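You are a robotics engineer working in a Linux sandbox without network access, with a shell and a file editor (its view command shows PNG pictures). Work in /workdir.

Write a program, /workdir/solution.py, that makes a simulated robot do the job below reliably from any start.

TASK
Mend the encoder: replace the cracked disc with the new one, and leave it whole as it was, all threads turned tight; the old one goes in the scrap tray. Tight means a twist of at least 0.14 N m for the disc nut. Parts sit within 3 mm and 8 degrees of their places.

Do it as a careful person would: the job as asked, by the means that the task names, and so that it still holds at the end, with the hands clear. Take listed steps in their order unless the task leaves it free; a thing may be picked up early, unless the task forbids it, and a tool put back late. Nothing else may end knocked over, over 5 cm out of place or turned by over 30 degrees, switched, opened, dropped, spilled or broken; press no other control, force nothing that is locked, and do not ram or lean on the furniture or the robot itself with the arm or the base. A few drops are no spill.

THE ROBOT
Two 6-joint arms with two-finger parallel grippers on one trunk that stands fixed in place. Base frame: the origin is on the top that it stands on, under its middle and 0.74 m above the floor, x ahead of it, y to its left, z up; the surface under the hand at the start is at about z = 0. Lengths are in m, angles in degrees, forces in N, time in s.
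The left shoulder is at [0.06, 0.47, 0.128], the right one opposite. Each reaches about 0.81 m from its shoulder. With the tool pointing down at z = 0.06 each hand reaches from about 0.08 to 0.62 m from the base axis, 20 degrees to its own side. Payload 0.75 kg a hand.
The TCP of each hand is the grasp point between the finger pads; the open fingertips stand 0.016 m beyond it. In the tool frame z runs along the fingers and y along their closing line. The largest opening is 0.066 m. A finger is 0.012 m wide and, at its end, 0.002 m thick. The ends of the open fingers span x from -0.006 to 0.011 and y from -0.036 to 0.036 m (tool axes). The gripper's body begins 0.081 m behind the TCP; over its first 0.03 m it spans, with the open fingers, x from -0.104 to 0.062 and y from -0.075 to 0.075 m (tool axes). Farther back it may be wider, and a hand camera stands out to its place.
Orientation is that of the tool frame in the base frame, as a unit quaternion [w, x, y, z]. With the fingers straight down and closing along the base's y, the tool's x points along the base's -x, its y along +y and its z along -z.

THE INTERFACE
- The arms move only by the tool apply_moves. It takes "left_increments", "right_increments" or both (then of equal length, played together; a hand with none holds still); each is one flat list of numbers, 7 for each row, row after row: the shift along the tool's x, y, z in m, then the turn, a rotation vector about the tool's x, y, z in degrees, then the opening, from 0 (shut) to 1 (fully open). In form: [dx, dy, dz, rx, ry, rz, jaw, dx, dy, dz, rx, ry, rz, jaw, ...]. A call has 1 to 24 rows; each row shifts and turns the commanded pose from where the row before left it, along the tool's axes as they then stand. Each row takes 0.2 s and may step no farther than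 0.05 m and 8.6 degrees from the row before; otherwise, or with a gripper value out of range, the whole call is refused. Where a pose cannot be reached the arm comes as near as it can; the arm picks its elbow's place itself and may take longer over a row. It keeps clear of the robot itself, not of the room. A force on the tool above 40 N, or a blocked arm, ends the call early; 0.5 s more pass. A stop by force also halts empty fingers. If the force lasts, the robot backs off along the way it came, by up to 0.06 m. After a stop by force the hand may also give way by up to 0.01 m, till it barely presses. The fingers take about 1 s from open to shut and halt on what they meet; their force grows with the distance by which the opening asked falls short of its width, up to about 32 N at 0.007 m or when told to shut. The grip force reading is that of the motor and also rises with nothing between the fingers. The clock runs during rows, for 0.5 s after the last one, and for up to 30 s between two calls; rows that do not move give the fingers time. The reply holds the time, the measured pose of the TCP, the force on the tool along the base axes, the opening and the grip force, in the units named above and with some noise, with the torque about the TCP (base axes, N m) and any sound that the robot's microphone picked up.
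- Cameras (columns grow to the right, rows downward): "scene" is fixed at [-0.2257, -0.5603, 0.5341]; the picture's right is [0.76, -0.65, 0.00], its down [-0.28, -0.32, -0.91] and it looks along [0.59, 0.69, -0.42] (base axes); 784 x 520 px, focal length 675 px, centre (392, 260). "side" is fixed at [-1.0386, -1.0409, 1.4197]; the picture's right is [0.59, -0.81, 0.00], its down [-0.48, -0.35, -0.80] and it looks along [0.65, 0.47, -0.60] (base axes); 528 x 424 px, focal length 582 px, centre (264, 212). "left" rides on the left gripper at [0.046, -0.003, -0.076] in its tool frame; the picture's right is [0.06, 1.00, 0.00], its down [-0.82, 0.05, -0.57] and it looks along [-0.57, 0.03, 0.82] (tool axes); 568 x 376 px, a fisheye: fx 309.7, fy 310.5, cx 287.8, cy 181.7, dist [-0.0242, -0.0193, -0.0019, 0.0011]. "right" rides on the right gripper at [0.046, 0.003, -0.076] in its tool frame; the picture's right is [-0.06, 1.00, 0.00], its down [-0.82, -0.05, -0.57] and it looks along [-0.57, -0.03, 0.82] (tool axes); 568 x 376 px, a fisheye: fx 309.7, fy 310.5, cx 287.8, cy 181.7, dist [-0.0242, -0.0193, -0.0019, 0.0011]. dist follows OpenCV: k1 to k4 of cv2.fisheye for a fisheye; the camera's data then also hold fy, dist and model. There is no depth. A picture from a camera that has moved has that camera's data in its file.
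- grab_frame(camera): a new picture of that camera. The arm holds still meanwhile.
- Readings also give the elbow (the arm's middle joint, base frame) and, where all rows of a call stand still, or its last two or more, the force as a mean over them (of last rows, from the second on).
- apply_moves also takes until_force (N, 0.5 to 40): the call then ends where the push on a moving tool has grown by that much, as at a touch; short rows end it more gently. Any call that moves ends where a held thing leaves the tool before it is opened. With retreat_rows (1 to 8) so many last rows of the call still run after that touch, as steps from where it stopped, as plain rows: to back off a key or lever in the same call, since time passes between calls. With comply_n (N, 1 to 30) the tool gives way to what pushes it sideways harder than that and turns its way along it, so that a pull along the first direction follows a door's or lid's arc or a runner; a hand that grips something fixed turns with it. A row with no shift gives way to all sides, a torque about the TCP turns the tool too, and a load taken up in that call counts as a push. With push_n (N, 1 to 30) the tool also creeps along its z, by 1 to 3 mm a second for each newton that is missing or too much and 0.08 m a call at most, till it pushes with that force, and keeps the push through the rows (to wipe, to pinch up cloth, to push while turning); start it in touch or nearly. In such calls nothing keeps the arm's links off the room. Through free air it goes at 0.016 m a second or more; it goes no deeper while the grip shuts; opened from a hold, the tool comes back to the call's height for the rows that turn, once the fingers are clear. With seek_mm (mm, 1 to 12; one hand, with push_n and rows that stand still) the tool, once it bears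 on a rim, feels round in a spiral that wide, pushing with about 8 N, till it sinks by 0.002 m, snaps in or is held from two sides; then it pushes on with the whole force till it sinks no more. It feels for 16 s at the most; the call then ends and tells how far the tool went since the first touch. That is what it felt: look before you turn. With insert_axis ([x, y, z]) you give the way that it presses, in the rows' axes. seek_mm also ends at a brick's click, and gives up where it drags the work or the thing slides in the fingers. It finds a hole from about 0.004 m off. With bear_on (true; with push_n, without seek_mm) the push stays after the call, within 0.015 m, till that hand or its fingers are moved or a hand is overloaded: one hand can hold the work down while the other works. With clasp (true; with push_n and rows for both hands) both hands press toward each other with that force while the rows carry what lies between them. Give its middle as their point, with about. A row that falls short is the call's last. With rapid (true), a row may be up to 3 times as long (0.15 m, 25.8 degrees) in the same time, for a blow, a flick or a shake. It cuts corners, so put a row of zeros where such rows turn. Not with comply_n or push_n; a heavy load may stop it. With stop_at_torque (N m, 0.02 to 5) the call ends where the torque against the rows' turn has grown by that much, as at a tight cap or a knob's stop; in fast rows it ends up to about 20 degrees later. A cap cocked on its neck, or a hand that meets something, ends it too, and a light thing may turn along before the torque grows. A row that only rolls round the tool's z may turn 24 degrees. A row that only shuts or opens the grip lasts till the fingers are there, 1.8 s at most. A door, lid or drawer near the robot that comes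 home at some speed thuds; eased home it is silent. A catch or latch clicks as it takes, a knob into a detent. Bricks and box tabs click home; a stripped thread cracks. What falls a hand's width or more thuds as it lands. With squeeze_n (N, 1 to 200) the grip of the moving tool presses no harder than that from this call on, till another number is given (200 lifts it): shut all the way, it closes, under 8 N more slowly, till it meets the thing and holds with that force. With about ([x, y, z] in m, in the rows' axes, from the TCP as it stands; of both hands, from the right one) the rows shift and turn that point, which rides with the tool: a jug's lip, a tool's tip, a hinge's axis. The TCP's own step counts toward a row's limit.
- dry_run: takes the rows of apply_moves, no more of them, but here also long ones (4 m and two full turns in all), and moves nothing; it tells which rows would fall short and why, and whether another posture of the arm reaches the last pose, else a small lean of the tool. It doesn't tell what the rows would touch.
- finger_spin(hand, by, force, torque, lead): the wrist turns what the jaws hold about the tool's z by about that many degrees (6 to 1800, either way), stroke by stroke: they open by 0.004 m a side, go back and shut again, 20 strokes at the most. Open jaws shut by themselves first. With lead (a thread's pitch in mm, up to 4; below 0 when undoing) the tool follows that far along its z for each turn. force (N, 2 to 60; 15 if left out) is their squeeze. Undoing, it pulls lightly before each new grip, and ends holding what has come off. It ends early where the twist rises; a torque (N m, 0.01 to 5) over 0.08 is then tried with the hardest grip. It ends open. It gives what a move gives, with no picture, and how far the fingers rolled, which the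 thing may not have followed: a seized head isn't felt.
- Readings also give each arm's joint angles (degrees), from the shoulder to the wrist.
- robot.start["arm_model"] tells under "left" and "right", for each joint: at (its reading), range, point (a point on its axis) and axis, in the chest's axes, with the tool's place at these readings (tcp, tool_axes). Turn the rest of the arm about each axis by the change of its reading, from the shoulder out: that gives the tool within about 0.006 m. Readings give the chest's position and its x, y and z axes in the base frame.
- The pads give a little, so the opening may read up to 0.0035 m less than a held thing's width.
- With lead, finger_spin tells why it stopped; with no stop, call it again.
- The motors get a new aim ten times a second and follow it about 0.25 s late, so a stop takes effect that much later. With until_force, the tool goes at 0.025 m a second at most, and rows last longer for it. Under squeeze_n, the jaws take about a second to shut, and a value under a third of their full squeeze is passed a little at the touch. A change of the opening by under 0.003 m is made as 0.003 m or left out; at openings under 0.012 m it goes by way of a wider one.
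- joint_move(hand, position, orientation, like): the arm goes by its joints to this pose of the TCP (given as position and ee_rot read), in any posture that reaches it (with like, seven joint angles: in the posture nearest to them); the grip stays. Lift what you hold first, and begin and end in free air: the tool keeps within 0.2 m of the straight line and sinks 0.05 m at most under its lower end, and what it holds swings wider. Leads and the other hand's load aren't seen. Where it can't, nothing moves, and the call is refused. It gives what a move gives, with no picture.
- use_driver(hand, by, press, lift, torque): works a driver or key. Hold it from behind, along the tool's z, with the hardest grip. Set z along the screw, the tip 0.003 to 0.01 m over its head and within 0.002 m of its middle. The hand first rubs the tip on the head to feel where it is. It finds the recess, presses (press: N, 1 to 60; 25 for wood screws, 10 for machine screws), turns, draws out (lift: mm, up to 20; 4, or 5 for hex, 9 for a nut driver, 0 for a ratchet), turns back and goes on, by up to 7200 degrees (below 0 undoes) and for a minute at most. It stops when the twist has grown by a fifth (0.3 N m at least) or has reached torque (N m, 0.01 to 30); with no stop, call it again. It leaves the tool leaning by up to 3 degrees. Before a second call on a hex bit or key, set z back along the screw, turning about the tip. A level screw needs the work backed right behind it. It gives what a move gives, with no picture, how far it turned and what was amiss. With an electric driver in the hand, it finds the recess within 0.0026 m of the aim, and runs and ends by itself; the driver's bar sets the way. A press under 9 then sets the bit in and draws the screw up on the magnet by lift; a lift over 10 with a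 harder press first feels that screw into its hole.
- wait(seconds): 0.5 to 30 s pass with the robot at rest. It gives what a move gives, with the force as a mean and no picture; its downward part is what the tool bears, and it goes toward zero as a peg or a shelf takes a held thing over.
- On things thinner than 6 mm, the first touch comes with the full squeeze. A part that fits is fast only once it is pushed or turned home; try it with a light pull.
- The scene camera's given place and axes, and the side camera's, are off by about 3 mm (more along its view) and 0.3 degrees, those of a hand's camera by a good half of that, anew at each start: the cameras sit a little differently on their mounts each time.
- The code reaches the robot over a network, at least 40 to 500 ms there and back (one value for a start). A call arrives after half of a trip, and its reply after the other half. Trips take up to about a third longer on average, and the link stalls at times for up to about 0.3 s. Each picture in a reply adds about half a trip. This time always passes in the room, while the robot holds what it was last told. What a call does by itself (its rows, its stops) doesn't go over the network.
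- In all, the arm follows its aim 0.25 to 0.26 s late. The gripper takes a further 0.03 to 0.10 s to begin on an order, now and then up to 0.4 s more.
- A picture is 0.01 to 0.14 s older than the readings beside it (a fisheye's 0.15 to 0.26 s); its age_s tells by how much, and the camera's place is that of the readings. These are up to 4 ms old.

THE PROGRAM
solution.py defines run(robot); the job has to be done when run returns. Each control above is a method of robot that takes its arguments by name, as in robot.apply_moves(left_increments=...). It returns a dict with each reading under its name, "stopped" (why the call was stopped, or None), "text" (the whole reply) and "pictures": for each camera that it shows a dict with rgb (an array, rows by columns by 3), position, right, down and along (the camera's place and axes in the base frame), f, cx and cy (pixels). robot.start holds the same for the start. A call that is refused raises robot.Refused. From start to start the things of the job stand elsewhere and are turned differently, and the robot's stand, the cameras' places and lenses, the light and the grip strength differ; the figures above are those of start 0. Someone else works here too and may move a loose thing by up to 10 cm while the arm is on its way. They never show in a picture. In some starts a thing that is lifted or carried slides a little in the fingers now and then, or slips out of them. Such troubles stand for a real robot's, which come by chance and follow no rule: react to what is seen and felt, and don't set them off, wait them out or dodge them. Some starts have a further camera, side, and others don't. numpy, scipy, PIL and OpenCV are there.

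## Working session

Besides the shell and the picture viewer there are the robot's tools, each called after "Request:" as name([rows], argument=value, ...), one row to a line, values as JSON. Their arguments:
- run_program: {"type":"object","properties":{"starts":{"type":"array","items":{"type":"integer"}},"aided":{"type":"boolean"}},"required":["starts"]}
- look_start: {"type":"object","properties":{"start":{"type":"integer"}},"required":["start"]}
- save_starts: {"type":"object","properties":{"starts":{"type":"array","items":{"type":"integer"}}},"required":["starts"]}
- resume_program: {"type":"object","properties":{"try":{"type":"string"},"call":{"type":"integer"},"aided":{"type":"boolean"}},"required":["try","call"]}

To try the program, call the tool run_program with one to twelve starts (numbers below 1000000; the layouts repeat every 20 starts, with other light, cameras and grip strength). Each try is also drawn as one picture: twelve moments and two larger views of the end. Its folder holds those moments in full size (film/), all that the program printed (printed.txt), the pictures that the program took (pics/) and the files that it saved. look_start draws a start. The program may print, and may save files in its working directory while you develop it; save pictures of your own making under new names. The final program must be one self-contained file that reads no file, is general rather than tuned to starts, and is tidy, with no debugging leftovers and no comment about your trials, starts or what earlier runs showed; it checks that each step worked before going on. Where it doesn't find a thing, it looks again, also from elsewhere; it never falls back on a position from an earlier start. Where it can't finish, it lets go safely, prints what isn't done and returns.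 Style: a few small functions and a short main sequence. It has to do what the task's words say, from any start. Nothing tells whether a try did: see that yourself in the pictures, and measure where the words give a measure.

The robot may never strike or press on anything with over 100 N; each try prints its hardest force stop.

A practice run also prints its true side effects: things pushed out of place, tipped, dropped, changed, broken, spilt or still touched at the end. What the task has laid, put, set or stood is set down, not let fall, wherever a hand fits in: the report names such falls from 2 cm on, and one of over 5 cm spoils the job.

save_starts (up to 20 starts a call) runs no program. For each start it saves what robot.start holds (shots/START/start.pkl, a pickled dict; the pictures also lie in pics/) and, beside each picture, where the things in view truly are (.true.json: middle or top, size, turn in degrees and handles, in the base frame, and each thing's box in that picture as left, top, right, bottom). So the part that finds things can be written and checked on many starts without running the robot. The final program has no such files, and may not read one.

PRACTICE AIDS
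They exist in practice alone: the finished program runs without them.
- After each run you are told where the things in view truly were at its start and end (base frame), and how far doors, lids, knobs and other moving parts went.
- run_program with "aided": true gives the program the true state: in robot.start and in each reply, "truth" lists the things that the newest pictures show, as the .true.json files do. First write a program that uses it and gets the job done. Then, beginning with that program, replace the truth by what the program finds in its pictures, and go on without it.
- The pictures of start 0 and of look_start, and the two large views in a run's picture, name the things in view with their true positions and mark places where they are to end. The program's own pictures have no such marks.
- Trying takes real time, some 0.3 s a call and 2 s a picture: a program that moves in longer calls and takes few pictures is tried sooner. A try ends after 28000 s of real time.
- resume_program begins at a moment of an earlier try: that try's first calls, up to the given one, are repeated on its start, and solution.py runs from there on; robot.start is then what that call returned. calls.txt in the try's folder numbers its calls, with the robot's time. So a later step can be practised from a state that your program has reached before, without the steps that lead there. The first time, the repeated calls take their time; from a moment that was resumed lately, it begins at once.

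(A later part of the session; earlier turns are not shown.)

```bash
cd /workdir/dev; ls -la; cat build.sh; cat p1_geom.py p2_view.py
```

```text
total 368
drwxr-xr-x 2 agent agent   4096 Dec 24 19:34 .
drwxr-xr-x 8 agent agent   4096 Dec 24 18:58 ..
-rw-r--r-- 1 agent agent 195434 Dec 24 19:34 _resume.py
-rw-r--r-- 1 agent agent   1881 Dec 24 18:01 ba0.py
-rw-r--r-- 1 agent agent   3154 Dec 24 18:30 base.py
-rwxr-xr-x 1 agent agent    416 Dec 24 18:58 build.sh
-rw-r--r-- 1 agent agent    828 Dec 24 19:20 calls.py
-rw-r--r-- 1 agent agent   1021 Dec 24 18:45 dbg.py
-rw-r--r-- 1 agent agent   2942 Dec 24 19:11 devwrap.py
-rw-r--r-- 1 agent agent   1072 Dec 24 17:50 e1.py
-rw-r--r-- 1 agent agent    707 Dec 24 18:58 e10.py
-rw-r--r-- 1 agent agent    277 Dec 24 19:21 e11.py
-rw-r--r-- 1 agent agent    537 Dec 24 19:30 e12.py
-rw-r--r-- 1 agent agent    701 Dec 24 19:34 e13.py
-rw-r--r-- 1 agent agent    694 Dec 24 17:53 e2.py
-rw-r--r-- 1 agent agent    722 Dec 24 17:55 e3.py
-rw-r--r-- 1 agent agent   1056 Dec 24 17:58 e4.py
-rw-r--r-- 1 agent agent    546 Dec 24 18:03 e5.py
-rw-r--r-- 1 agent agent    412 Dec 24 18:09 e6.py
-rw-r--r-- 1 agent agent    806 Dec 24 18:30 e7.py
-rw-r--r-- 1 agent agent   1142 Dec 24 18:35 e8.py
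-rw-r--r-- 1 agent agent    856 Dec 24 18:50 e9.py
-rw-r--r-- 1 agent agent   1233 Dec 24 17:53 kin.py
-rw-r--r-- 1 agent agent    366 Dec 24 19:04 load.py
-rw-r--r-- 1 agent agent   1155 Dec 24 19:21 mkresume.py
-rw-r--r-- 1 agent agent    698 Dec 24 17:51 mont.py
-rw-r--r-- 1 agent agent    743 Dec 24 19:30 notes.py
-rw-r--r-- 1 agent agent   1671 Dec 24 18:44 p1_geom.py
-rw-r--r-- 1 agent agent  11948 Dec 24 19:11 p2_view.py
-rw-r--r-- 1 agent agent   3382 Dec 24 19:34 p3_models.py
-rw-r--r-- 1 agent agent  10328 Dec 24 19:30 p4_arm.py
-rw-r--r-- 1 agent agent  10712 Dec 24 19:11 p5_bench.py
-rw-r--r-- 1 agent agent   5675 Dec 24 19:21 p6_job.py
-rw-r--r-- 1 agent agent   3533 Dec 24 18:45 servocal.py
-rw-r--r-- 1 agent agent   2627 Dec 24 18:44 tipcal.py
-rw-r--r-- 1 agent agent    935 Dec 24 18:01 tips0.py
-rw-r--r-- 1 agent agent   1905 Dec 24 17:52 vis.py
#!/bin/bash
# build.sh [experiment file] : practice build with the logging wrapper
cd /workdir/dev
parts="p1_geom.py p2_view.py p3_models.py p4_arm.py"
for f in p5_bench.py p6_job.py; do [ -f $f ] && parts="$parts $f"; done
cat $parts > /tmp/lib.py
if [ "$1" = final ]; then cat $parts > ../solution.py; else cat $parts $1 devwrap.py > ../solution.py; fi
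python3 -m py_compile ../solution.py && wc -l ../solution.py
"""Replaces the cracked disc of a servo encoder.

The arms are soft and read their pose some degrees wrong, so each precise step is measured with the
hand camera against a model of the servo. Lengths are in m and angles in degrees. A pose is a 4 x 4
matrix, and the origin of a part is the middle of its underside.
"""
import cv2
import numpy as np
from scipy.ndimage import map_coordinates
from scipy.spatial.transform import Rotation


class Trouble(Exception):
    """A step can't be done."""


# ---------------------------------------------------------------- geometry

def pose(place=(0, 0, 0), turn=(0, 0, 0)):
    """The pose at a place, turned by a rotation vector."""
    out = np.eye(4)
    out[:3, :3] = Rotation.from_rotvec(turn, degrees=True).as_matrix()
    out[:3, 3] = place
    return out


def moved(frame, points):
    return np.asarray(points, float) @ frame[:3, :3].T + frame[:3, 3]


def turn_of(matrix):
    return Rotation.from_matrix(matrix[:3, :3]).as_rotvec(degrees=True)


def tilt_of(frame):
    """The angle between a frame's z and straight up."""
    return np.degrees(np.arccos(np.clip(frame[2, 2], -1, 1)))


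def ring(radius, z, count=48):
    angles = np.linspace(0, 2 * np.pi, count, endpoint=False)
    return np.c_[radius * np.cos(angles), radius * np.sin(angles), np.full(count, z)]


def drum(radius, low, high, bevel=0.0):
    return np.vstack([ring(radius, low), ring(radius, high - bevel), ring(radius - bevel, high)])


def block(half_x, half_y, low, high, corner=0.0, bevel=0.0):
    round_ = drum(corner + 1e-6, low, high, bevel)
    return round_ + np.sign(round_ + [1e-9, 1e-9, 0]) * [half_x - corner, half_y - corner, 0]


# ---------------------------------------------------------------- pictures

CELL = 0.002
MAP = np.dstack([*np.meshgrid(np.arange(-0.12, 0.56, CELL), np.arange(-0.56, 0.56, CELL), indexing='ij')])
MAP = np.dstack([MAP, np.zeros(MAP.shape[:2])])
FINGER = np.array([[0.0085, 0, 0.016], [-0.002, 0, 0.016], [0.0085, 0.0025, 0.016], [-0.016, 0, -0.055],
                   [0.0145, 0.03, -0.015], [0.024, 0.05, -0.045], [-0.016, 0.05, -0.06], [0.026, 0, -0.045]])


def colours_of(rgb):
    """Brightness, blue against yellow, and red against green."""
    r, g, b = np.moveaxis(rgb, -1, 0)
    return np.stack([(r + g + b) / 3, b - (r + g) / 2, r - g], axis=-1)


def bench_colour(pictures):
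    """The commonest bright colour at the top of some pictures, where they show the bench."""
    pixels = np.vstack([cv2.blur(p['rgb'].astype(np.float32), (3, 3))[:100, 60:-60].reshape(-1, 3) for p in pictures])
    pixels = pixels[pixels.sum(axis=1) > np.percentile(pixels.sum(axis=1), 35)]
    colour = np.median(pixels, axis=0)
    for width in (0.08, 0.04, 0.04):
        light, blue, red = colours_of(pixels / colour).T
        colour = np.median(pixels[np.hypot(blue, red) < width * light], axis=0)
    return colour


def camera_pose(picture):
    out = pose(picture['position'])
    out[:3, :3] = Rotation.from_matrix(np.c_[picture['right'], picture['down'], picture['along']]).as_matrix()
    return out


class View:
    """A hand camera's picture, with its colours taken relative to the bench's."""

    def __init__(self, picture, bench, tool, mount, gap):
        rgb = cv2.GaussianBlur(picture['rgb'].astype(np.float32), (0, 0), 0.7)
        relative = rgb / np.float32(bench)
        clipped = np.clip((rgb - 240) / 10, 0, 1)
        self.colours = colours_of(relative + clipped * (relative.max(axis=2, keepdims=True) - relative))
        self.focal = np.array([picture['f'], picture['fy']])
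        self.centre = np.array([picture['cx'], picture['cy']]) - 0.5
        self.dist = np.r_[np.asarray(picture['dist'])[::-1], 1.0]
        self.mount, self.gap = mount, gap
        self.set_tool(tool)
        self.blind = cv2.dilate((picture['rgb'].max(axis=2) < 6).astype(np.uint8), np.ones((7, 7)))
        self.fingers = self.masked([moved(tool, (FINGER + [0, gap / 2, 0]) * [1, side, 1]) for side in (1, -1)])

    def hide(self, bodies):
        self.blind = self.masked(bodies, 5)

    def set_tool(self, tool):
        self.tool, self.frame = tool, tool @ self.mount

    def pixels(self, points):
        x = (points - self.frame[:3, 3]) @ self.frame[:3, :3]
        off = np.hypot(x[..., 0], x[..., 1]) + 1e-12
        angle = np.minimum(np.arctan2(off, x[..., 2]), 1.4)
        return x[..., :2] * (angle * np.polyval(self.dist, angle ** 2) / off)[..., None] * self.focal + self.centre

    def on_level(self, pixel, z):
        """Where a pixel's ray meets the level z."""
        flat = (np.asarray(pixel) - self.centre) / self.focal
        angle = off = np.linalg.norm(flat) + 1e-12
        for _ in range(10):
            angle = off / np.polyval(self.dist, angle ** 2)
        ray = self.frame[:3, :3] @ np.r_[flat * np.sin(angle) / off, np.cos(angle)]
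        return self.frame[:3, 3] + ray * (z - self.frame[2, 3]) / min(ray[2], -1e-3)

    def sample(self, image, pixels):
        return map_coordinates(image, [pixels[..., 1], pixels[..., 0]], order=1, mode='nearest')

    def shows(self, points, pixels, behind=(), margin=3):
        """Which points are in the picture, and hidden neither by the fingers nor by these bodies."""
        height, width = self.blind.shape
        u, v = np.round(pixels[..., 0]).astype(int), np.round(pixels[..., 1]).astype(int)
        inside = (u > 2) & (u < width - 3) & (v > 2) & (v < height - 3)
        u, v = u.clip(0, width - 1), v.clip(0, height - 1)
        between = np.abs((points - self.tool[:3, 3]) @ self.tool[:3, 1]) < self.gap / 2 + 0.001
        return inside & (self.masked(behind, margin)[v, u] == 0) & (between | (self.fingers[v, u] == 0))

    def outline(self, body):
        """Points along the outline of a convex body, a few pixels apart."""
        rays = body - self.frame[:3, 3]
        ahead = rays.mean(axis=0) / np.linalg.norm(rays.mean(axis=0))
        side = np.cross(ahead, self.frame[:3, 1])
        flat = np.c_[rays @ side, rays @ np.cross(ahead, side)] / np.maximum(rays @ ahead, 1e-3)[:, None]
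        corners = body[cv2.convexHull(flat.astype(np.float32), returnPoints=False)[:, 0]]
        return self.trace(np.vstack([corners, corners[:1]]))

    def trace(self, line):
        run = np.r_[0, np.cumsum(np.linalg.norm(np.diff(self.pixels(line), axis=0), axis=1))]
        steps = np.linspace(0, run[-1], max(12, int(run[-1] / 3)), endpoint=False)
        return np.stack([np.interp(steps, run, line[:, k]) for k in range(3)], axis=1)

    def from_above(self, z, behind=()):
        """Brightness and the two tints on the MAP's cells at the level z, and which cells are in sight."""
        points = MAP + [0, 0, z]
        pixels = self.pixels(points).astype(np.float32)
        light, blue, red = np.moveaxis(cv2.remap(cv2.blur(self.colours, (2, 2)), pixels, None, cv2.INTER_LINEAR), -1, 0)
        steep = np.linalg.norm(points - self.frame[:3, 3], axis=-1) < 1.7 * (self.frame[2, 3] - z)
        return light, blue / (light + 0.03), red / (light + 0.03), steep & self.shows(points, pixels, behind, 6)

    def masked(self, bodies, margin=3):
        """The blind mask with what these convex bodies hide added to it."""
        mask = self.blind.copy()
        for body in bodies:
            polygon = [np.round(self.pixels(self.outline(body))).astype(np.int32)]
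            cv2.fillPoly(mask, polygon, 1)
            cv2.polylines(mask, polygon, True, 1, 2 * margin)
        return mask


class Edge:
    """The outline of a convex body, or an open line, with a colour that is higher inside.

    The colour is given by weights on the three of colours_of; without one, any change counts.
    """

    def __init__(self, body, colour=None, step=0.05, behind=(), noise=2.0, closed=True):
        self.body, self.colour, self.step = np.asarray(body, float), colour, step
        self.behind, self.noise, self.closed = behind, noise, closed

    def visible(self, view, frame):
        """The points that are in sight, their pixels and their inward normals."""
        body = moved(frame, self.body)
        points = view.outline(body) if self.closed else view.trace(body)
        pixels = view.pixels(points)
        along = np.gradient(pixels, axis=0)
        normals = along[:, ::-1] * [-1, 1] / (np.linalg.norm(along, axis=1, keepdims=True) + 1e-9)
        normals *= np.sign(np.sum(normals * (pixels.mean(axis=0) - pixels)))
        keep = view.shows(points, pixels, [moved(frame, b) for b in self.behind])
        return points[keep], pixels[keep], normals[keep]

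    def rise(self, view, pixels, normals, reach):
        """How much the colour rises across the pixels, in steps of the brightness round them."""
        change = np.stack([view.sample(view.colours[..., k], pixels + reach * normals)
                           - view.sample(view.colours[..., k], pixels - reach * normals) for k in range(3)], axis=-1)
        step = self.step * (0.1 + view.sample(view.colours[..., 0], pixels).mean(axis=-1, keepdims=True))
        if self.colour is None:
            return np.linalg.norm(change * [1, 2, 2], axis=-1) / step
        return change @ np.asarray(self.colour, float) / step

    def match(self, view, frame, span):
        """The points in sight, where the picture has them, along which normals, and whether it has."""
        points, pixels, normals = self.visible(view, frame)
        offsets = np.arange(-span - 0.5, span + 0.6, 0.5)
        rise = self.rise(view, pixels[:, None] + offsets[:, None] * normals[:, None], normals[:, None], 1.0)
        peaks = (rise[:, 1:-1] >= rise[:, :-2]) & (rise[:, 1:-1] > rise[:, 2:])
        merit = np.where(peaks, rise[:, 1:-1], 0) * np.exp(-0.5 * (offsets[1:-1] / span) ** 2)
        best, rows = merit.argmax(axis=1) + 1, np.arange(len(points))
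        before, peak, after = rise[rows, best - 1], rise[rows, best], rise[rows, best + 1]
        shift = offsets[best] + 0.25 * np.clip((before - after) / (before - 2 * peak + after - 1e-9), -1, 1)
        return points, pixels + shift[:, None] * normals, normals, peaks[rows, best - 1] & (peak > 1)


class Spots:
    """Small dark spots."""

    def __init__(self, points, behind, noise=0.35):
        self.points, self.behind, self.noise = np.asarray(points, float), behind, noise

    def match(self, view, frame, span):
        points = moved(frame, self.points)
        points = points[view.shows(points, view.pixels(points), [moved(frame, b) for b in self.behind], 6)]
        light = np.log(view.colours[..., 0] + 0.05)
        dark = cv2.GaussianBlur(light, (0, 0), 2.4) - cv2.GaussianBlur(light, (0, 0), 1.2)
        steps = np.arange(-span - 1, span + 1.1, 0.25)
        grid = np.stack(np.meshgrid(steps, steps), axis=-1).reshape(-1, 2)
        around = view.pixels(points)[:, None] + grid
        depth = view.sample(dark, around)
        weights = np.maximum(depth - 0.7 * depth.max(axis=1, keepdims=True), 0) + 1e-12
        found = np.sum(around * weights[..., None], axis=1) / weights.sum(axis=1, keepdims=True)
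        seen = (depth.max(axis=1) > 0.02) & (np.abs(grid[depth.argmax(axis=1)]).max(axis=1) < span + 0.8)
        return (np.repeat(points, 2, axis=0), np.repeat(found, 2, axis=0),
                np.tile(np.eye(2), (len(points), 1)), np.repeat(seen, 2))


def about(pivot, change):
    """A small motion: a shift, and a turn about the pivot."""
    return pose(pivot + change[:3], change[3:]) @ pose(-pivot)


def fit(view, marks, frame, spread, spans=(6, 3, 2), pivot=(0, 0, 0)):
    """Moves a model from its expected pose onto the picture.

    spread says by how much each of the six coordinates may be off. Gives the pose and, for each
    mark, the share of its visible points that agree with the picture.
    """
    pivot, spread, change = moved(frame, pivot), np.asarray(spread, float), np.zeros(6)
    for span in spans:
        found = [mark.match(view, about(pivot, change * spread) @ frame, span) for mark in marks]
        points, targets, normals, seen = (np.concatenate(column) for column in zip(*found))
        points = moved(np.linalg.inv(about(pivot, change * spread)), points)
        noise = np.concatenate([np.full(len(f[0]), mark.noise) for mark, f in zip(marks, found)])

        def misses(c):
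            return np.sum((view.pixels(moved(about(pivot, c * spread), points)) - targets) * normals, axis=1)

        for _ in range(4):
            miss = misses(change)
            slopes = np.stack([(misses(change + 1e-3 * unit) - miss) / 1e-3 for unit in np.eye(6)], axis=1)
            weights = seen / noise ** 2 / (1 + (miss / (0.4 * span)) ** 2)
            change -= np.linalg.solve(slopes.T * weights @ slopes + np.eye(6), slopes.T @ (weights * miss) + change)
    agree = np.split(seen & (np.abs(misses(change)) < 1.2), np.cumsum([len(f[0]) for f in found])[:-1])
    return about(pivot, change * spread) @ frame, [a.mean() if len(a) else 0.0 for a in agree]


def search(view, marks, frame, motions, reach=2.0):
    """The pose, out of the expected one moved by each motion, whose edges suit the picture best."""
    score = np.zeros(len(motions))
    for mark in marks:
        points, pixels, normals = mark.visible(view, frame)
        if len(points) > 5:
            keep = slice(None, None, 1 + len(points) // 40)
            points = np.einsum('mij,nj->mni', motions[:, :3, :3], points[keep]) + motions[:, None, :3, 3]
            pixels = view.pixels(points)
            rise = np.clip(mark.rise(view, pixels, normals[keep], reach), 0, 3)
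            score += np.mean(rise * view.shows(points, pixels), axis=1)
    return motions[score.argmax()] @ frame, score.max()
```

```bash
cd /workdir/dev; cat p3_models.py p4_arm.py
```

```text
# ---------------------------------------------------------------- the servo and its parts

FINGERTIP = np.array([[0.0093, 0.012, 0.004], [0.0082, 0.002, 0.016], [0.0082, 0, 0.016],
                      [-0.0017, 0, 0.016], [-0.0038, 0, 0.004]])
MOTOR = block(0.028, 0.028, 0.0402, 0.1, 0.003, 0.0025)
PLATE = block(0.0446, 0.0596, 0, 0.006)
SCREWS = [(x, y, 0.0073) for x in (-0.0361, 0.0361) for y in (-0.0512, 0.0512)]
SHAFT_TOP = 0.135
PITCH = 0.001


def within(value, low, high, soft=0.06):
    return np.clip(np.minimum(value - low, high - value) / soft + 0.5, 0, 1)


def is_red(light, blue, red):
    return within(red, 0.4, 9)


def is_green(light, blue, red):
    return within(red, -9, -0.2) * within(blue, -9, 0.25)


def is_bench(light, blue, red):
    return within(blue, -0.07, 0.05, 0.03) * within(red, -0.06, 0.06, 0.03) * within(light, 0.42, 9)


def is_ground(*tints):
    return np.minimum(is_bench(*tints) + is_red(*tints) + is_green(*tints), 1)


def is_blue(light, blue, red):
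    return within(blue, 0.3, 9)


def is_brass(light, blue, red):
    return within(blue, -9, -0.4) * within(red, -0.05, 0.4)


def is_copper(light, blue, red):
    return within(blue, -0.42, -0.1) * within(red, 0.1, 0.4)


def is_steel(light, blue, red):
    grain = cv2.blur(np.abs(light - cv2.blur(light, (5, 5))), (3, 3)) / (light + 0.1)
    return np.maximum(within(blue, 0.04, 9, 0.04), within(grain, 0.04, 9, 0.04)) * within(red, -0.18, 0.1) * within(blue, -0.1, 0.3)


class Thing:
    """A loose thing: its size and tint, and where it was last seen."""

    def __init__(self, name, radius, height, tint):
        self.name, self.radius, self.height, self.tint = name, radius, height, tint
        self.place = None


class Part(Thing):
    """A round part of the encoder.

    width is the fingers' gap on it, grip the TCP's height over its underside, and seat the height
    of its underside when it is fitted.
    """

    def __init__(self, name, bodies, marks, tint, width, grip, squeeze, seat, fitted=True):
        super().__init__(name, *np.vstack(bodies).max(axis=0)[1:], tint)
        self.bodies, self.marks, self.width, self.grip, self.squeeze = bodies, marks, width, grip, squeeze
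        self.seat, self.fitted = seat, fitted


def make_cover():
    body = drum(0.02745, 0, 0.046, 0.0003)
    return Part('cover', [body], [Edge(body, (0, 1, -1), 0.1)], is_blue, 0.054, 0.036, 20, 0.1)


def make_nut():
    body = drum(0.01065, 0, 0.014)
    marks = [Edge(body, (0, -1, 0), 0.04), Edge(ring(0.0033, 0.014), None, 0.05)]
    return Part('nut', [body], marks, is_brass, 0.0207, 0.0195, 200, 0.127)


def make_disc(name, tint, fitted):
    plate, hub = drum(0.021, 0, 0.0012), drum(0.009, 0.0012, 0.014)
    marks = [Edge(plate, None, 0.06, [hub]), Edge(ring(0.0045, 0.014), None, 0.06),
             Edge(ring(0.009, 0.0137), None, 0.04), Edge(ring(0.0145, 0.0012), (1, 0, 0), 0.04, [hub], 4.0)]
    return Part(name, [plate, hub], marks, tint, 0.0172, 0.021, 25, 0.113, fitted)


def servo_marks(cover_on):
    if cover_on:
        top = [drum(0.02745, 0.1, 0.146, 0.0003)]
    else:
        top = [drum(0.022, 0.105, 0.116), drum(0.012, 0.116, 0.149)]
    marks = [Edge(MOTOR, (-1, 0, 0), 0.1, top), Edge(PLATE, (0, 1, 0), 0.02, [MOTOR] + top, 3.0),
             Spots(SCREWS, [MOTOR] + top)]
    return marks + [Edge(top[0], (0, 1, -1), 0.1)] * cover_on


# ---------------------------------------------------------------- an arm

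JOINTS = [0, 1, 3, 4, 5, 6]
FULL_OPENING = 0.066
DEAD_BAND = np.array([0.13, 1.0, 0.25, 0.17, 0.35, 0.22])
SAG = np.array([0, 0.7, -0.2, 0, 0, 0])
STRETCH = 0.592
ROLL_LIMIT = 165
SAFE_HEIGHT = 0.2
ROUGHLY = dict(across=0.01, height=0.012, angle=3)


class Dropped(Trouble):
    """What the hand held has left it."""


def upright(place, yaw=0.0):
    """A pose of the tool with the fingers straight down."""
    return pose(place, (0, 0, yaw)) @ np.diag([-1.0, 1.0, -1.0, 1.0])


class Arm:
    """An arm, steered in true coordinates.

    Its joints truly stand at their readings plus a bias, which the pictures tell. Each sticks until
    its command leads it by its dead band; lead keeps track of where in that band the command lies.
    """

    def __init__(self, robot, hand):
        self.robot, self.hand = robot, hand
        model, chest = robot.start['arm_model'][hand], np.array(robot.start['chest position'])
        self.zero, self.points = np.array(model['at'])[JOINTS], np.array(model['point'])[JOINTS] + chest
        self.axes = np.array(model['axis'])[JOINTS]
        self.axes /= np.linalg.norm(self.axes, axis=1, keepdims=True)
        self.home = pose(model['tcp'] + chest, turn_of(np.array(model['tool_axes']).T))
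        self.shoulder, self.side = self.points[1], np.sign(self.points[1, 1])
        self.bias, self.lead = np.zeros(6), np.zeros(6)
        self.opening, self.held, self.in_hand = FULL_OPENING, None, None
        self.read(robot.start)
        self.bench, self.mount = None, None

    def forward(self, joints):
        """The tool's pose at these joint angles, and how it moves per degree of each."""
        chain, columns = np.eye(4), []
        for point, axis, angle in zip(self.points, self.axes, joints - self.zero):
            columns.append((moved(chain, point), chain[:3, :3] @ axis))
            chain = chain @ about(point, np.r_[0, 0, 0, axis * angle])
        tool = chain @ self.home
        return tool, np.array([np.r_[np.cross(axis, tool[:3, 3] - point), axis] for point, axis in columns]).T * np.pi / 180

    def inverse(self, target, joints):
        for _ in range(40):
            tool, slopes = self.forward(joints)
            miss = np.r_[target[:3, 3] - tool[:3, 3], np.radians(turn_of(target @ np.linalg.inv(tool)))]
            if np.linalg.norm(miss) < 1e-6:
                break
            step = np.linalg.solve(slopes.T @ slopes + 1e-8 * np.eye(6), slopes.T @ miss)
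            joints = joints + step * min(1, 15 / np.abs(step).max())
            joints[2] = max(joints[2], 5)
        return joints

    def read(self, reply):
        w, x, y, z = reply[self.hand + '_ee_rot']
        self.reading = pose(reply[self.hand + '_position'], Rotation.from_quat([x, y, z, w]).as_rotvec(degrees=True))
        self.joints = self.inverse(self.reading, np.array(reply[self.hand + '_joint angles'])[JOINTS])
        self.gap = reply[self.hand + '_finger_gap']
        self.force = np.array(reply[self.hand + '_wrist_force'])
        self.twist = np.array(reply[self.hand + '_wrist_torque']) @ self.reading[:3, 2]
        self.stopped, self.text = reply['stopped'], reply['text']

    @property
    def tool(self):
        return self.forward(self.joints + self.bias)[0]

    @property
    def place(self):
        return self.tool[:3, 3]

    @property
    def yaw(self):
        return np.degrees(np.arctan2(-self.tool[0, 1], self.tool[1, 1]))

    def reaches(self, target):
        wrist = moved(target @ np.linalg.inv(self.home), self.points[4])
        return np.linalg.norm(wrist - self.shoulder) < STRETCH

    def leaned(self, target):
        """The pose, with the tool leaning outward as far as the arm needs to get there."""
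        across = np.cross(target[:3, 3] - self.shoulder, [0, 0, 1])
        for angle in range(0, 46, 3):
            out = about(target[:3, 3], np.r_[0, 0, 0, angle * across / np.linalg.norm(across)]) @ target
            if self.reaches(out):
                break
        return out

    @staticmethod
    def taken_up(motion, lead):
        return np.where(np.abs(motion) > 0.06, np.sign(motion) * DEAD_BAND, lead)

    def play(self, rows, free=True, **options):
        """Runs rows of six increments and an opening, and notes how far the command then leads."""
        before, lead = self.joints, self.lead
        flat = [float(value) for row in rows for value in (*row[:6], np.clip(row[6] / FULL_OPENING, 0, 1))]
        self.read(self.robot.apply_moves(**{self.hand + '_increments': flat}, **options))
        frame = self.forward(before + lead - SAG)[0]
        for row in rows:
            frame = frame @ pose(row[:3], row[3:6])
        self.lead = self.inverse(frame, self.joints) - self.joints + SAG
        if 'measured one' in (self.stopped or ''):
            self.lead = SAG.copy()
        elif 'push_n' in options:
            self.lead = self.taken_up(self.joints - before, lead)
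        elif free or self.stopped:
            self.lead = self.lead.clip(-DEAD_BAND, DEAD_BAND)
        if self.held and self.gap < self.held.width - 0.006:
            part, self.held = self.held, None
            raise Dropped(f'the {part.name} slipped out of the fingers')

    def shift(self, target, speed=0.04, rest=2, **options):
        """One straight move toward a pose, with the dead bands taken up first."""
        goal = self.inverse(target, self.joints + self.bias) - self.bias
        lead = self.taken_up(goal - self.joints, self.lead)
        now, taut, end = (self.forward(q - SAG)[0] for q in (self.joints + self.lead, self.joints + lead, goal + lead))
        way, turn = end[:3, 3] - taut[:3, 3], turn_of(end @ np.linalg.inv(taut))
        count = int(np.ceil(max(np.linalg.norm(way) / speed, np.linalg.norm(turn) / 7, 1e-3)))
        steps = np.r_[np.ones(count), [0.5, 0.2] if np.linalg.norm(way) > 0.015 else []]
        frames = [now] + [pose(now[:3, 3] + 0.5 * (taut - now)[:3, 3], turn_of(taut))] * int(np.linalg.norm((taut - now)[:3, 3]) > 0.04)
        frames += [about(taut[:3, 3], np.r_[way, turn] * share) @ taut for share in np.r_[0, np.cumsum(steps)] / steps.sum()]
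        changes = [np.linalg.inv(a) @ b for a, b in zip(frames, frames[1:])] + [np.eye(4)] * rest
        rows = [[*change[:3, 3], *turn_of(change), self.opening] for change in changes]
        for first in range(0, len(rows), 24):
            self.play(rows[first:first + 24], **options)
            if self.stopped:
                break

    def miss(self, target):
        """How far the tool is from a pose: across, in height, and in angle."""
        off = self.place - target[:3, 3]
        return np.hypot(*off[:2]), abs(off[2]), np.linalg.norm(turn_of(target @ np.linalg.inv(self.tool)))

    def go(self, target, across=0.002, height=0.003, angle=2.0, tries=5, **options):
        """Moves until the tool reads to be at the pose."""
        for _ in range(tries):
            if np.all(np.less(self.miss(target), (across, height, angle))):
                return True
            self.shift(target, **options)
            if self.stopped:
                return False
        return np.all(np.less(self.miss(target), (across, height, angle)))

    def travel(self, target, **limits):
        """Goes to a pose, over the top of the servo unless it is near."""
        if self.miss(target)[0] > 0.03 or self.miss(target)[2] > 25:
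            for frame in (self.tool, target):
                if frame[2, 3] < SAFE_HEIGHT:
                    self.shift(self.leaned(pose((0, 0, SAFE_HEIGHT - frame[2, 3])) @ frame), rest=0)
        self.go(self.leaned(target), **limits)

    def rest(self):
        self.travel(upright((0.25, 0.33 * self.side, 0.28)), **ROUGHLY)

    def rise(self, height, **options):
        self.shift(self.leaned(pose((0, 0, height)) @ self.tool), **options)

    def roll(self, to, advance=0.0, pace=24, **options):
        """Rolls the last joint to this angle, and advances by so much for each turn."""
        angle = to - self.joints[5]
        count = int(np.ceil(abs(angle) / pace))
        self.play([[0, 0, advance * angle / 360 / count, 0, 0, angle / count, self.opening]] * count, **options)

    def hold(self, rows, **options):
        self.play([[0, 0, 0, 0, 0, 0, self.opening]] * rows, **options)

    def jaws(self, opening, **options):
        self.opening = opening
        self.hold(1, **options)

    def picture(self):
        return self.robot.grab_frame(camera=self.hand)['pictures'][self.hand]

    def calibrate(self, shots):
        """Learns the bench's colour and, from the fingertips, the camera's true place on the hand."""
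        pictures = [picture for picture, _ in shots]
        mounts = [np.linalg.inv(self.forward(joints)[0]) @ camera_pose(picture) for picture, joints in shots]
        self.bench = bench_colour(pictures)
        self.mount = pose(np.median([m[:3, 3] for m in mounts], axis=0), np.median([turn_of(m) for m in mounts], axis=0))
        lightest = dict(pictures[0], rgb=np.max([p['rgb'] for p in pictures], axis=0))
        view = View(lightest, self.bench, np.eye(4), self.mount, self.gap)
        view.fingers[:] = 0
        tips = [Edge((FINGERTIP + [0, self.gap / 2, 0]) * [1, side, 1], (-1, 0, 0), 0.15, noise=1.0, closed=False) for side in (1, -1)]
        steps = np.arange(-0.006, 0.0061, 0.0005)
        seen, _ = search(view, tips, np.eye(4), np.array([pose((x, y, 0)) for x in steps for y in steps]))
        seen, agree = fit(view, tips, seen, [0.002, 0.002, 0.002, 0, 0, 0], (4, 3, 2))
        if min(agree) > 0.6:
            self.mount = np.linalg.inv(seen) @ self.mount

    def view(self, picture, joints):
        return View(picture, self.bench, self.forward(joints + self.bias)[0], self.mount, self.gap)

    def look(self):
        return self.view(self.picture(), self.joints)

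    def anchor(self, view, joints, seen, true):
        """Sets the bias so that what the view has seen at one pose lies at its true one."""
        view.set_tool(true @ np.linalg.inv(seen) @ view.tool)
        self.bias = self.inverse(view.tool, joints + self.bias) - joints

    def load(self):
        """The bodies of the held part, as they lie now."""
        return [moved(self.tool @ self.in_hand, body) for body in self.held.bodies] if self.held else []
```

```bash
cd /workdir/dev; cat p5_bench.py p6_job.py
```

```text
# ---------------------------------------------------------------- finding things

SERVO_SPREAD = [0.004] * 3 + [2] * 3
SERVO_PIVOT = (0, 0, 0.13)
GRIPPER_BODY = np.array([(x, y, 0) for x in np.linspace(-0.104, 0.062, 12) for y in np.linspace(-0.075, 0.075, 11)])
YAWS = range(-90, 91, 15)


def apart(a, b):
    return np.linalg.norm((np.asarray(a) - b)[..., :2], axis=-1)


def shifts(reach, step, heights=(0,)):
    steps = np.arange(-reach, reach + step / 2, step)
    return np.array([pose((x, y, z)) for x in steps for y in steps for z in heights])


def on_map(layer, points):
    return map_coordinates(layer, np.moveaxis((points - MAP[0, 0])[..., :2] / CELL, -1, 0), order=1, mode='nearest')


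def depth_in(mask):
    """How far each cell lies inside a mask."""
    return cv2.distanceTransform(mask.astype(np.uint8), cv2.DIST_L2, 5) * CELL


def blue_patches(view):
    """The size and the middle of each patch that may be the fitted cover."""
    *tints, seen = view.from_above(0.135)
    count, labels = cv2.connectedComponents((seen & (is_blue(*tints) > 0.5)).astype(np.uint8))
    patches = [MAP[labels == k] for k in range(1, count)]
    return [(len(cells), cells.mean(axis=0)) for cells in patches if len(cells) * CELL ** 2 > 0.001]


def fit_servo(view, frame, cover_on):
    """The servo's pose near an expected one, or None if the picture doesn't bear it out."""
    frame, agree = fit(view, servo_marks(cover_on), frame, SERVO_SPREAD, (8, 5, 3, 2), SERVO_PIVOT)
    say('   servo', view.number, np.array(agree), moved(frame, SERVO_PIVOT) * 1000, turn_of(frame))
    return frame if agree[0] > 0.6 and max(agree[1:3]) > 0.6 else None


def find_servo(view, guess):
    """The pose of a covered servo that stands about here and is turned in any way, or None."""
    marks = servo_marks(True)
    frame, _ = search(view, marks[3:], pose(guess), shifts(0.04, 0.004), 4)
    frame, _ = fit(view, marks[3:], frame, [0.01] * 3 + [0] * 3, (10, 6, 3))
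    pivot, angles = moved(frame, SERVO_PIVOT), range(-8, 9, 2)
    tilts = np.array([about(pivot, np.r_[0, 0, 0, a, b, 0]) for a in angles for b in angles])
    found = [search(view, marks[:2], frame @ pose(turn=(0, 0, yaw)), tilts, 3) for yaw in range(-90, 90, 5)]
    return fit_servo(view, max(found, key=lambda pair: pair[1])[0], True)


def sight(view, thing, behind):
    """The places where a view shows something of this thing's size and tint lying on the bench or in a tray."""
    *tints, seen = view.from_above(thing.height / 2, behind)
    beyond = np.hypot(*np.mgrid[-45:46, -45:46]) * CELL - thing.radius
    inner, outer = np.float32(beyond < 0), np.float32((beyond > 0.006) & (beyond < 0.016 + thing.height / 4))

    def total(layer, kernel):
        return cv2.filter2D(np.float32(layer * seen), -1, kernel, borderType=cv2.BORDER_CONSTANT)

    tint = thing.tint(*tints)
    score = (total(tint, inner) / (total(1, inner) + 1)
             - total(np.maximum(tint, 1 - is_ground(*tints)), outer) / (total(1, outer) + 1))
    score *= (total(1, inner) > 0.6 * inner.sum()) & (total(1, outer) > 0.3 * outer.sum())
    peaks = (score > 0.45) & (score == cv2.dilate(score, np.ones((21, 21))))
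    say('   sight', view.number, thing.name, MAP[peaks][:, :2].ravel() * 1000, score[peaks], f'{score.max():.2f}')
    return MAP[peaks][np.argsort(-score[peaks])]


def measure(view, part, frame, spread, reach=0.008):
    """A part's pose near an expected one, or None if the picture doesn't bear it out."""
    frame, _ = search(view, part.marks, frame, shifts(reach, 0.001, (-0.003, 0, 0.003)))
    frame, agree = fit(view, part.marks, frame, spread, (4, 3, 2), (0, 0, part.height / 2))
    say('   measure', view.number, part.name, np.array(agree), frame[:3, 3] * 1000, turn_of(frame))
    note(view, part.name, frame)
    return frame if agree[0] > 0.55 else None


class Bench:
    """The two arms, and what their cameras have shown of the bench."""

    def __init__(self, robot):
        self.arms = [Arm(robot, 'right'), Arm(robot, 'left')]
        self.cover, self.nut = make_cover(), make_nut()
        self.old, self.new = make_disc('cracked disc', is_copper, True), make_disc('new disc', is_steel, False)
        self.parts = [self.cover, self.nut, self.old, self.new]
        self.scrap = Thing('scrap tray', 0.064, 0.02, is_red)
        self.servo = self.worker = self.clearance = None
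        self.bare, self.low = np.zeros(MAP.shape[:2], bool), np.zeros(MAP.shape[:2], bool)

    def use(self, arm):
        """Makes room for an arm."""
        for other in self.arms:
            if other is not arm:
                other.rest()
        return arm

    def peer(self, arm, place):
        """A picture from high over a place, and the joint angles that go with it."""
        self.use(arm).travel(upright((*place[:2], 0.27)), **ROUGHLY)
        return arm.picture(), arm.joints

    def survey(self):
        """Finds the servo with each hand, and learns where the bench is clear."""
        views = []
        for arm in self.arms:
            shots = [self.peer(arm, (x, 0.13 * arm.side)) for x in (0.29, 0.19, 0.09)]
            arm.calibrate(shots)
            further = [(x, y * arm.side) for y in (0.03, 0.23) for x in (0.14, 0.24)]
            while not self.first_fix(arm, shots):
                if not further:
                    raise Trouble('the servo was not found')
                shots.append(self.peer(arm, further.pop(0)))
            views += [arm.view(*shot) for shot in shots]
        for view in views:
            *tints, seen = view.from_above(0)
            self.bare |= seen & (is_bench(*tints) > 0.5)
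            self.low |= seen & (is_ground(*tints) > 0.5)
        self.map_clearance()
        self.worker = self.nearest(self.servo[:3, 3])
        for thing in (self.new, self.scrap):
            self.hunt(thing, views)

    def first_fix(self, arm, shots):
        views = [(arm.view(*shot), shot[1]) for shot in shots]
        patches = [(size, guess, *view) for view in views for size, guess in blue_patches(view[0])]
        for _, guess, view, joints in sorted(patches, key=lambda patch: -patch[0]):
            seen = find_servo(view, guess)
            if seen is None:
                continue
            if self.servo is None:
                level = about(view.tool[:3, 3], np.r_[0, 0, 0, np.degrees(np.cross(seen[:3, 2], [0, 0, 1]))]) @ seen
                self.servo = pose(level[:3, 3] * [1, 1, 0], turn_of(level) * [0, 0, 1])
            if seen[:3, 0] @ self.servo[:3, 0] < 0:
                seen = seen @ pose(turn=(0, 0, 180))
            arm.anchor(view, joints, seen, self.servo)
            say('first fix', arm.hand, self.servo[:3, 3] * 1000, turn_of(self.servo), 'bias', arm.bias)
            return True
        return False

    def map_clearance(self):
        """Maps how far each cell is from what the gripper's body could meet."""
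        low = self.low | (apart(MAP, self.servo[:3, 3]) < 0.1) | (apart(MAP, 0) < 0.1)
        low = depth_in(depth_in(~low) < 0.025) > 0.025
        self.clearance = np.min([apart(MAP, self.servo[:3, 3]) - 0.04, apart(MAP, 0) - 0.05,
                                 depth_in(low) - depth_in(~low) + 0.03], axis=0)

    def nearest(self, place):
        return min(self.arms, key=lambda arm: apart(arm.shoulder, place))

    def room(self, places):
        """For the hand low at these places: the best yaw, and how well it clears what stands there."""
        bodies = np.array([moved(upright((0, 0, 0), yaw), GRIPPER_BODY) for yaw in YAWS])
        room = on_map(self.clearance, np.asarray(places)[..., None, None, :] + bodies).min(axis=-1)
        room = np.minimum(room, 0.03) - 1e-4 * np.abs(YAWS)
        return np.array(YAWS)[room.argmax(axis=-1)], room.max(axis=-1)

    def free_place(self, arms):
        """A bare place near the servo which these arms reach."""
        places = MAP[::4, ::4][depth_in(self.bare)[::4, ::4] > 0.04]
        places = np.array([p for p in places if all(arm.reaches(upright(p + [0, 0, 0.035])) for arm in arms)])
        if not len(places):
            raise Trouble('no place on the bench is free')
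        merit = self.room(places)[1] - 0.05 * apart(places, self.servo[:3, 3])
        for part in self.parts:
            if not part.fitted and part.place is not None:
                merit -= 0.5 * np.maximum(0.08 + part.radius - apart(places, part.place), 0)
        return places[merit.argmax()]

    def hunt(self, thing, views=()):
        """Looks for a thing until two pictures show it at one place, which they won't for a print on the leaflet."""
        near = self.servo[:3, 3] if thing.place is None else thing.place
        stands = [(x, y, 0) for x in (0.04, 0.12, 0.2, 0.28, 0.34) for y in (-0.3, -0.18, -0.06, 0.06, 0.18, 0.3)]
        stands = sorted((p for p in stands if apart(p, 0) > 0.12), key=lambda p: apart(p, near))
        views, found = list(views), []
        while views or stands:
            if views:
                view = views.pop(0)
            else:
                arm = self.nearest(stands[0])
                view = arm.view(*self.peer(arm, stands.pop(0)))
            places = sight(view, thing, self.servo_bodies())
            for place in places:
                if any(apart(place, earlier) < 0.008 + thing.radius / 2 for earlier in found):
                    thing.place = place
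                    say('found', thing.name, place * 1000, true(thing.name))
                    return
            found += list(places)
        raise Trouble(f'the {thing.name} was not found')

    def fix(self, arm):
        """Looks at the servo and corrects the arm's bias by it. Gives the view."""
        for _ in range(3):
            view = arm.look()
            clear = view.blind
            view.hide(arm.load())
            seen = fit_servo(view, self.servo, self.cover.fitted)
            if seen is None:
                marks = servo_marks(self.cover.fitted)[:2]
                seen = fit_servo(view, search(view, marks, self.servo, shifts(0.02, 0.002), 3)[0], self.cover.fitted)
            if seen is not None:
                arm.anchor(view, arm.joints, seen, self.servo)
                note(view, 'servo+cover' if self.cover.fitted else 'servo', self.servo)
                view.blind = clear
                return view
            arm.rise(0.015)
        raise Trouble('the servo could not be made out')

    def servo_bodies(self):
        top = drum(0.028, 0.1, 0.146 if self.cover.fitted else 0.125)
        return [moved(self.servo, body) for body in (PLATE, block(0.03, 0.03, 0, 0.1), top)]

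    def axis(self, height):
        """The point of the servo's axis at this height."""
        return moved(self.servo, (0, 0, height))


# ---------------------------------------------------------------- handling parts

PAD = 0.0015
FINELY = dict(across=0.0012, height=0.0018, angle=1.2)


class Missed(Trouble):
    """A part isn't where, or as, it was expected."""


def grip_pose(part, place, yaw, above=0.0):
    return upright(np.add(place, [0, 0, part.grip + above]), yaw) @ pose((-PAD, 0, 0))


def clear_of(part):
    """How far over its grip pose the hand has to be for the fingertips to be clear of a part."""
    return part.height + 0.024 - part.grip


def open_for(arm, part):
    opening = min(part.width + 0.016, FULL_OPENING)
    if abs(arm.gap - opening) > 0.003 or arm.opening == 0:
        arm.jaws(opening)


def grip(arm, part, place, yaw):
    """Lowers the open fingers round a part and shuts them."""
    arm.go(grip_pose(part, place, yaw), speed=0.015, **FINELY)
    in_hand = np.linalg.inv(arm.tool) @ pose(place, (0, 0, arm.yaw))
    arm.jaws(0, squeeze_n=part.squeeze)
    say('grip', part.name, f'gap {arm.gap * 1000:.1f}', in_hand[:3, 3] * 1000)
    if abs(arm.gap - part.width) > 0.002:
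        open_for(arm, part)
        arm.rise(0.03)
        raise Missed(f'the fingers missed the {part.name}')
    in_hand[1, 3] = 0
    arm.held, arm.in_hand = part, in_hand


def release(arm):
    part, arm.held = arm.held, None
    open_for(arm, part)
    arm.rise(clear_of(part) + 0.015, speed=0.015)


def held_at(arm, place, yaw):
    """The tool's pose that has the held part upright at this place."""
    return pose(place, (0, 0, yaw)) @ np.linalg.inv(arm.in_hand)


def underside(arm):
    return (arm.tool @ arm.in_hand)[:3, 3]


def pick_up(bench, arm, part):
    """Picks a part up from the bench, looking at it twice on the way down."""
    yaw = bench.room(part.place)[0]
    open_for(bench.use(arm), part)
    arm.travel(grip_pose(part, part.place, yaw, clear_of(part) + 0.06), **ROUGHLY)
    view = arm.look()
    places = [place for place in sight(view, part, bench.servo_bodies()) if apart(place, part.place) < 0.04] or [part.place]
    frame = measure(view, part, pose(places[0]), [0.003, 0.003, 0.004, 1, 1, 0])
    if frame is not None:
        arm.go(grip_pose(part, frame[:3, 3], yaw, clear_of(part) + 0.003))
        frame = measure(arm.look(), part, frame, [0.002, 0.002, 0.003, 1, 1, 0], 0.004)
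    if frame is None:
        raise Missed(f'the {part.name} is not where it was')
    part.place = frame[:3, 3]
    grip(arm, part, part.place, yaw)
    arm.rise(0.03, speed=0.015)


def set_down(bench, arm, place):
    """Stands the held part on what lies under this place."""
    part, yaw = arm.held, bench.room(place)[0]
    arm.travel(held_at(arm, place + [0, 0, 0.016], yaw), across=0.004, height=0.005)
    arm.shift(held_at(arm, place - [0, 0, 0.012], yaw), speed=0.005, until_force=5, free=False)
    say('set down', part.name, underside(arm) * 1000, arm.force, arm.stopped)
    part.place = underside(arm)
    arm.shift(arm.tool)
    release(arm)


def grip_fitted(bench, part):
    arm, place = bench.use(bench.worker), bench.axis(part.seat)
    open_for(arm, part)
    over = grip_pose(part, place, 0, max(clear_of(part), SHAFT_TOP + 0.026 - part.seat - part.grip))
    arm.travel(pose((0, 0, 0.015)) @ over, **ROUGHLY)
    bench.fix(arm)
    arm.go(over)
    bench.fix(arm)
    grip(arm, part, place, 0)


def pull_off(bench, part):
    arm = bench.worker
    grip_fitted(bench, part)
    arm.rise(SHAFT_TOP + 0.02 - part.seat, speed=0.008)
    part.fitted = False


def unscrew(bench):
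    arm, nut = bench.worker, bench.nut
    grip_fitted(bench, nut)
    home, height = arm.joints[5], nut.seat
    for _ in range(12):
        start = arm.joints[5]
        arm.roll(-ROLL_LIMIT, PITCH)
        height += (start - arm.joints[5]) / 360 * PITCH
        level, z = arm.tool, arm.place[2]
        arm.rise(0.008, speed=0.004, free=False)
        say('stroke', f'height {height * 1000:.1f} rose {(arm.place[2] - z) * 1000:.1f}', underside(arm) * 1000, arm.force, arm.gap)
        if arm.place[2] > z + 0.005:
            arm.rise(0.02, speed=0.008)
            nut.fitted = False
            return arm.roll(home)
        arm.shift(level)
        arm.held = None
        arm.jaws(nut.width + 0.01)
        arm.roll(ROLL_LIMIT)
        grip(arm, nut, bench.axis(height), arm.yaw)
    raise Trouble('the nut does not come off')


def run(robot):
    bench = Bench(robot)
    keep(bench)
    bench.survey()
    arm = bench.worker
    pull_off(bench, bench.cover)
    set_down(bench, arm, bench.free_place([arm]))
    unscrew(bench)
    set_down(bench, arm, bench.free_place([arm]))
    pull_off(bench, bench.old)
    set_down(bench, arm, bench.free_place(bench.arms))
    pick_up(bench, arm, bench.new)


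def line_up(bench, arm, height):
    """Brings the held part over the shaft, with its underside at this height."""
    part = arm.held
    arm.travel(held_at(arm, bench.axis(height + 0.008), 0), across=0.004, height=0.004)
    for _ in range(4):
        frame = measure(bench.fix(arm), part, arm.tool @ arm.in_hand, [0.002, 0.001, 0.002, 1, 3, 0], 0.004)
        if frame is None:
            raise Missed(f'the {part.name} is not as it was in the fingers')
        arm.in_hand = np.linalg.inv(arm.tool) @ frame
        target = held_at(arm, bench.axis(height), 0)
        say('line up', (frame[:3, 3] - bench.axis(height)) * 1000, turn_of(frame), 'in hand', arm.in_hand[:3, 3] * 1000, turn_of(np.diag([-1, 1, -1, 1]) @ arm.in_hand), true(part.name))
        if apart(frame[:3, 3], bench.axis(height)) < 0.001 and np.all(np.less(arm.miss(target), (0.003, 0.003, 1.5))):
            break
        arm.go(target, across=0.0007, height=0.002, angle=1, tries=8)
```

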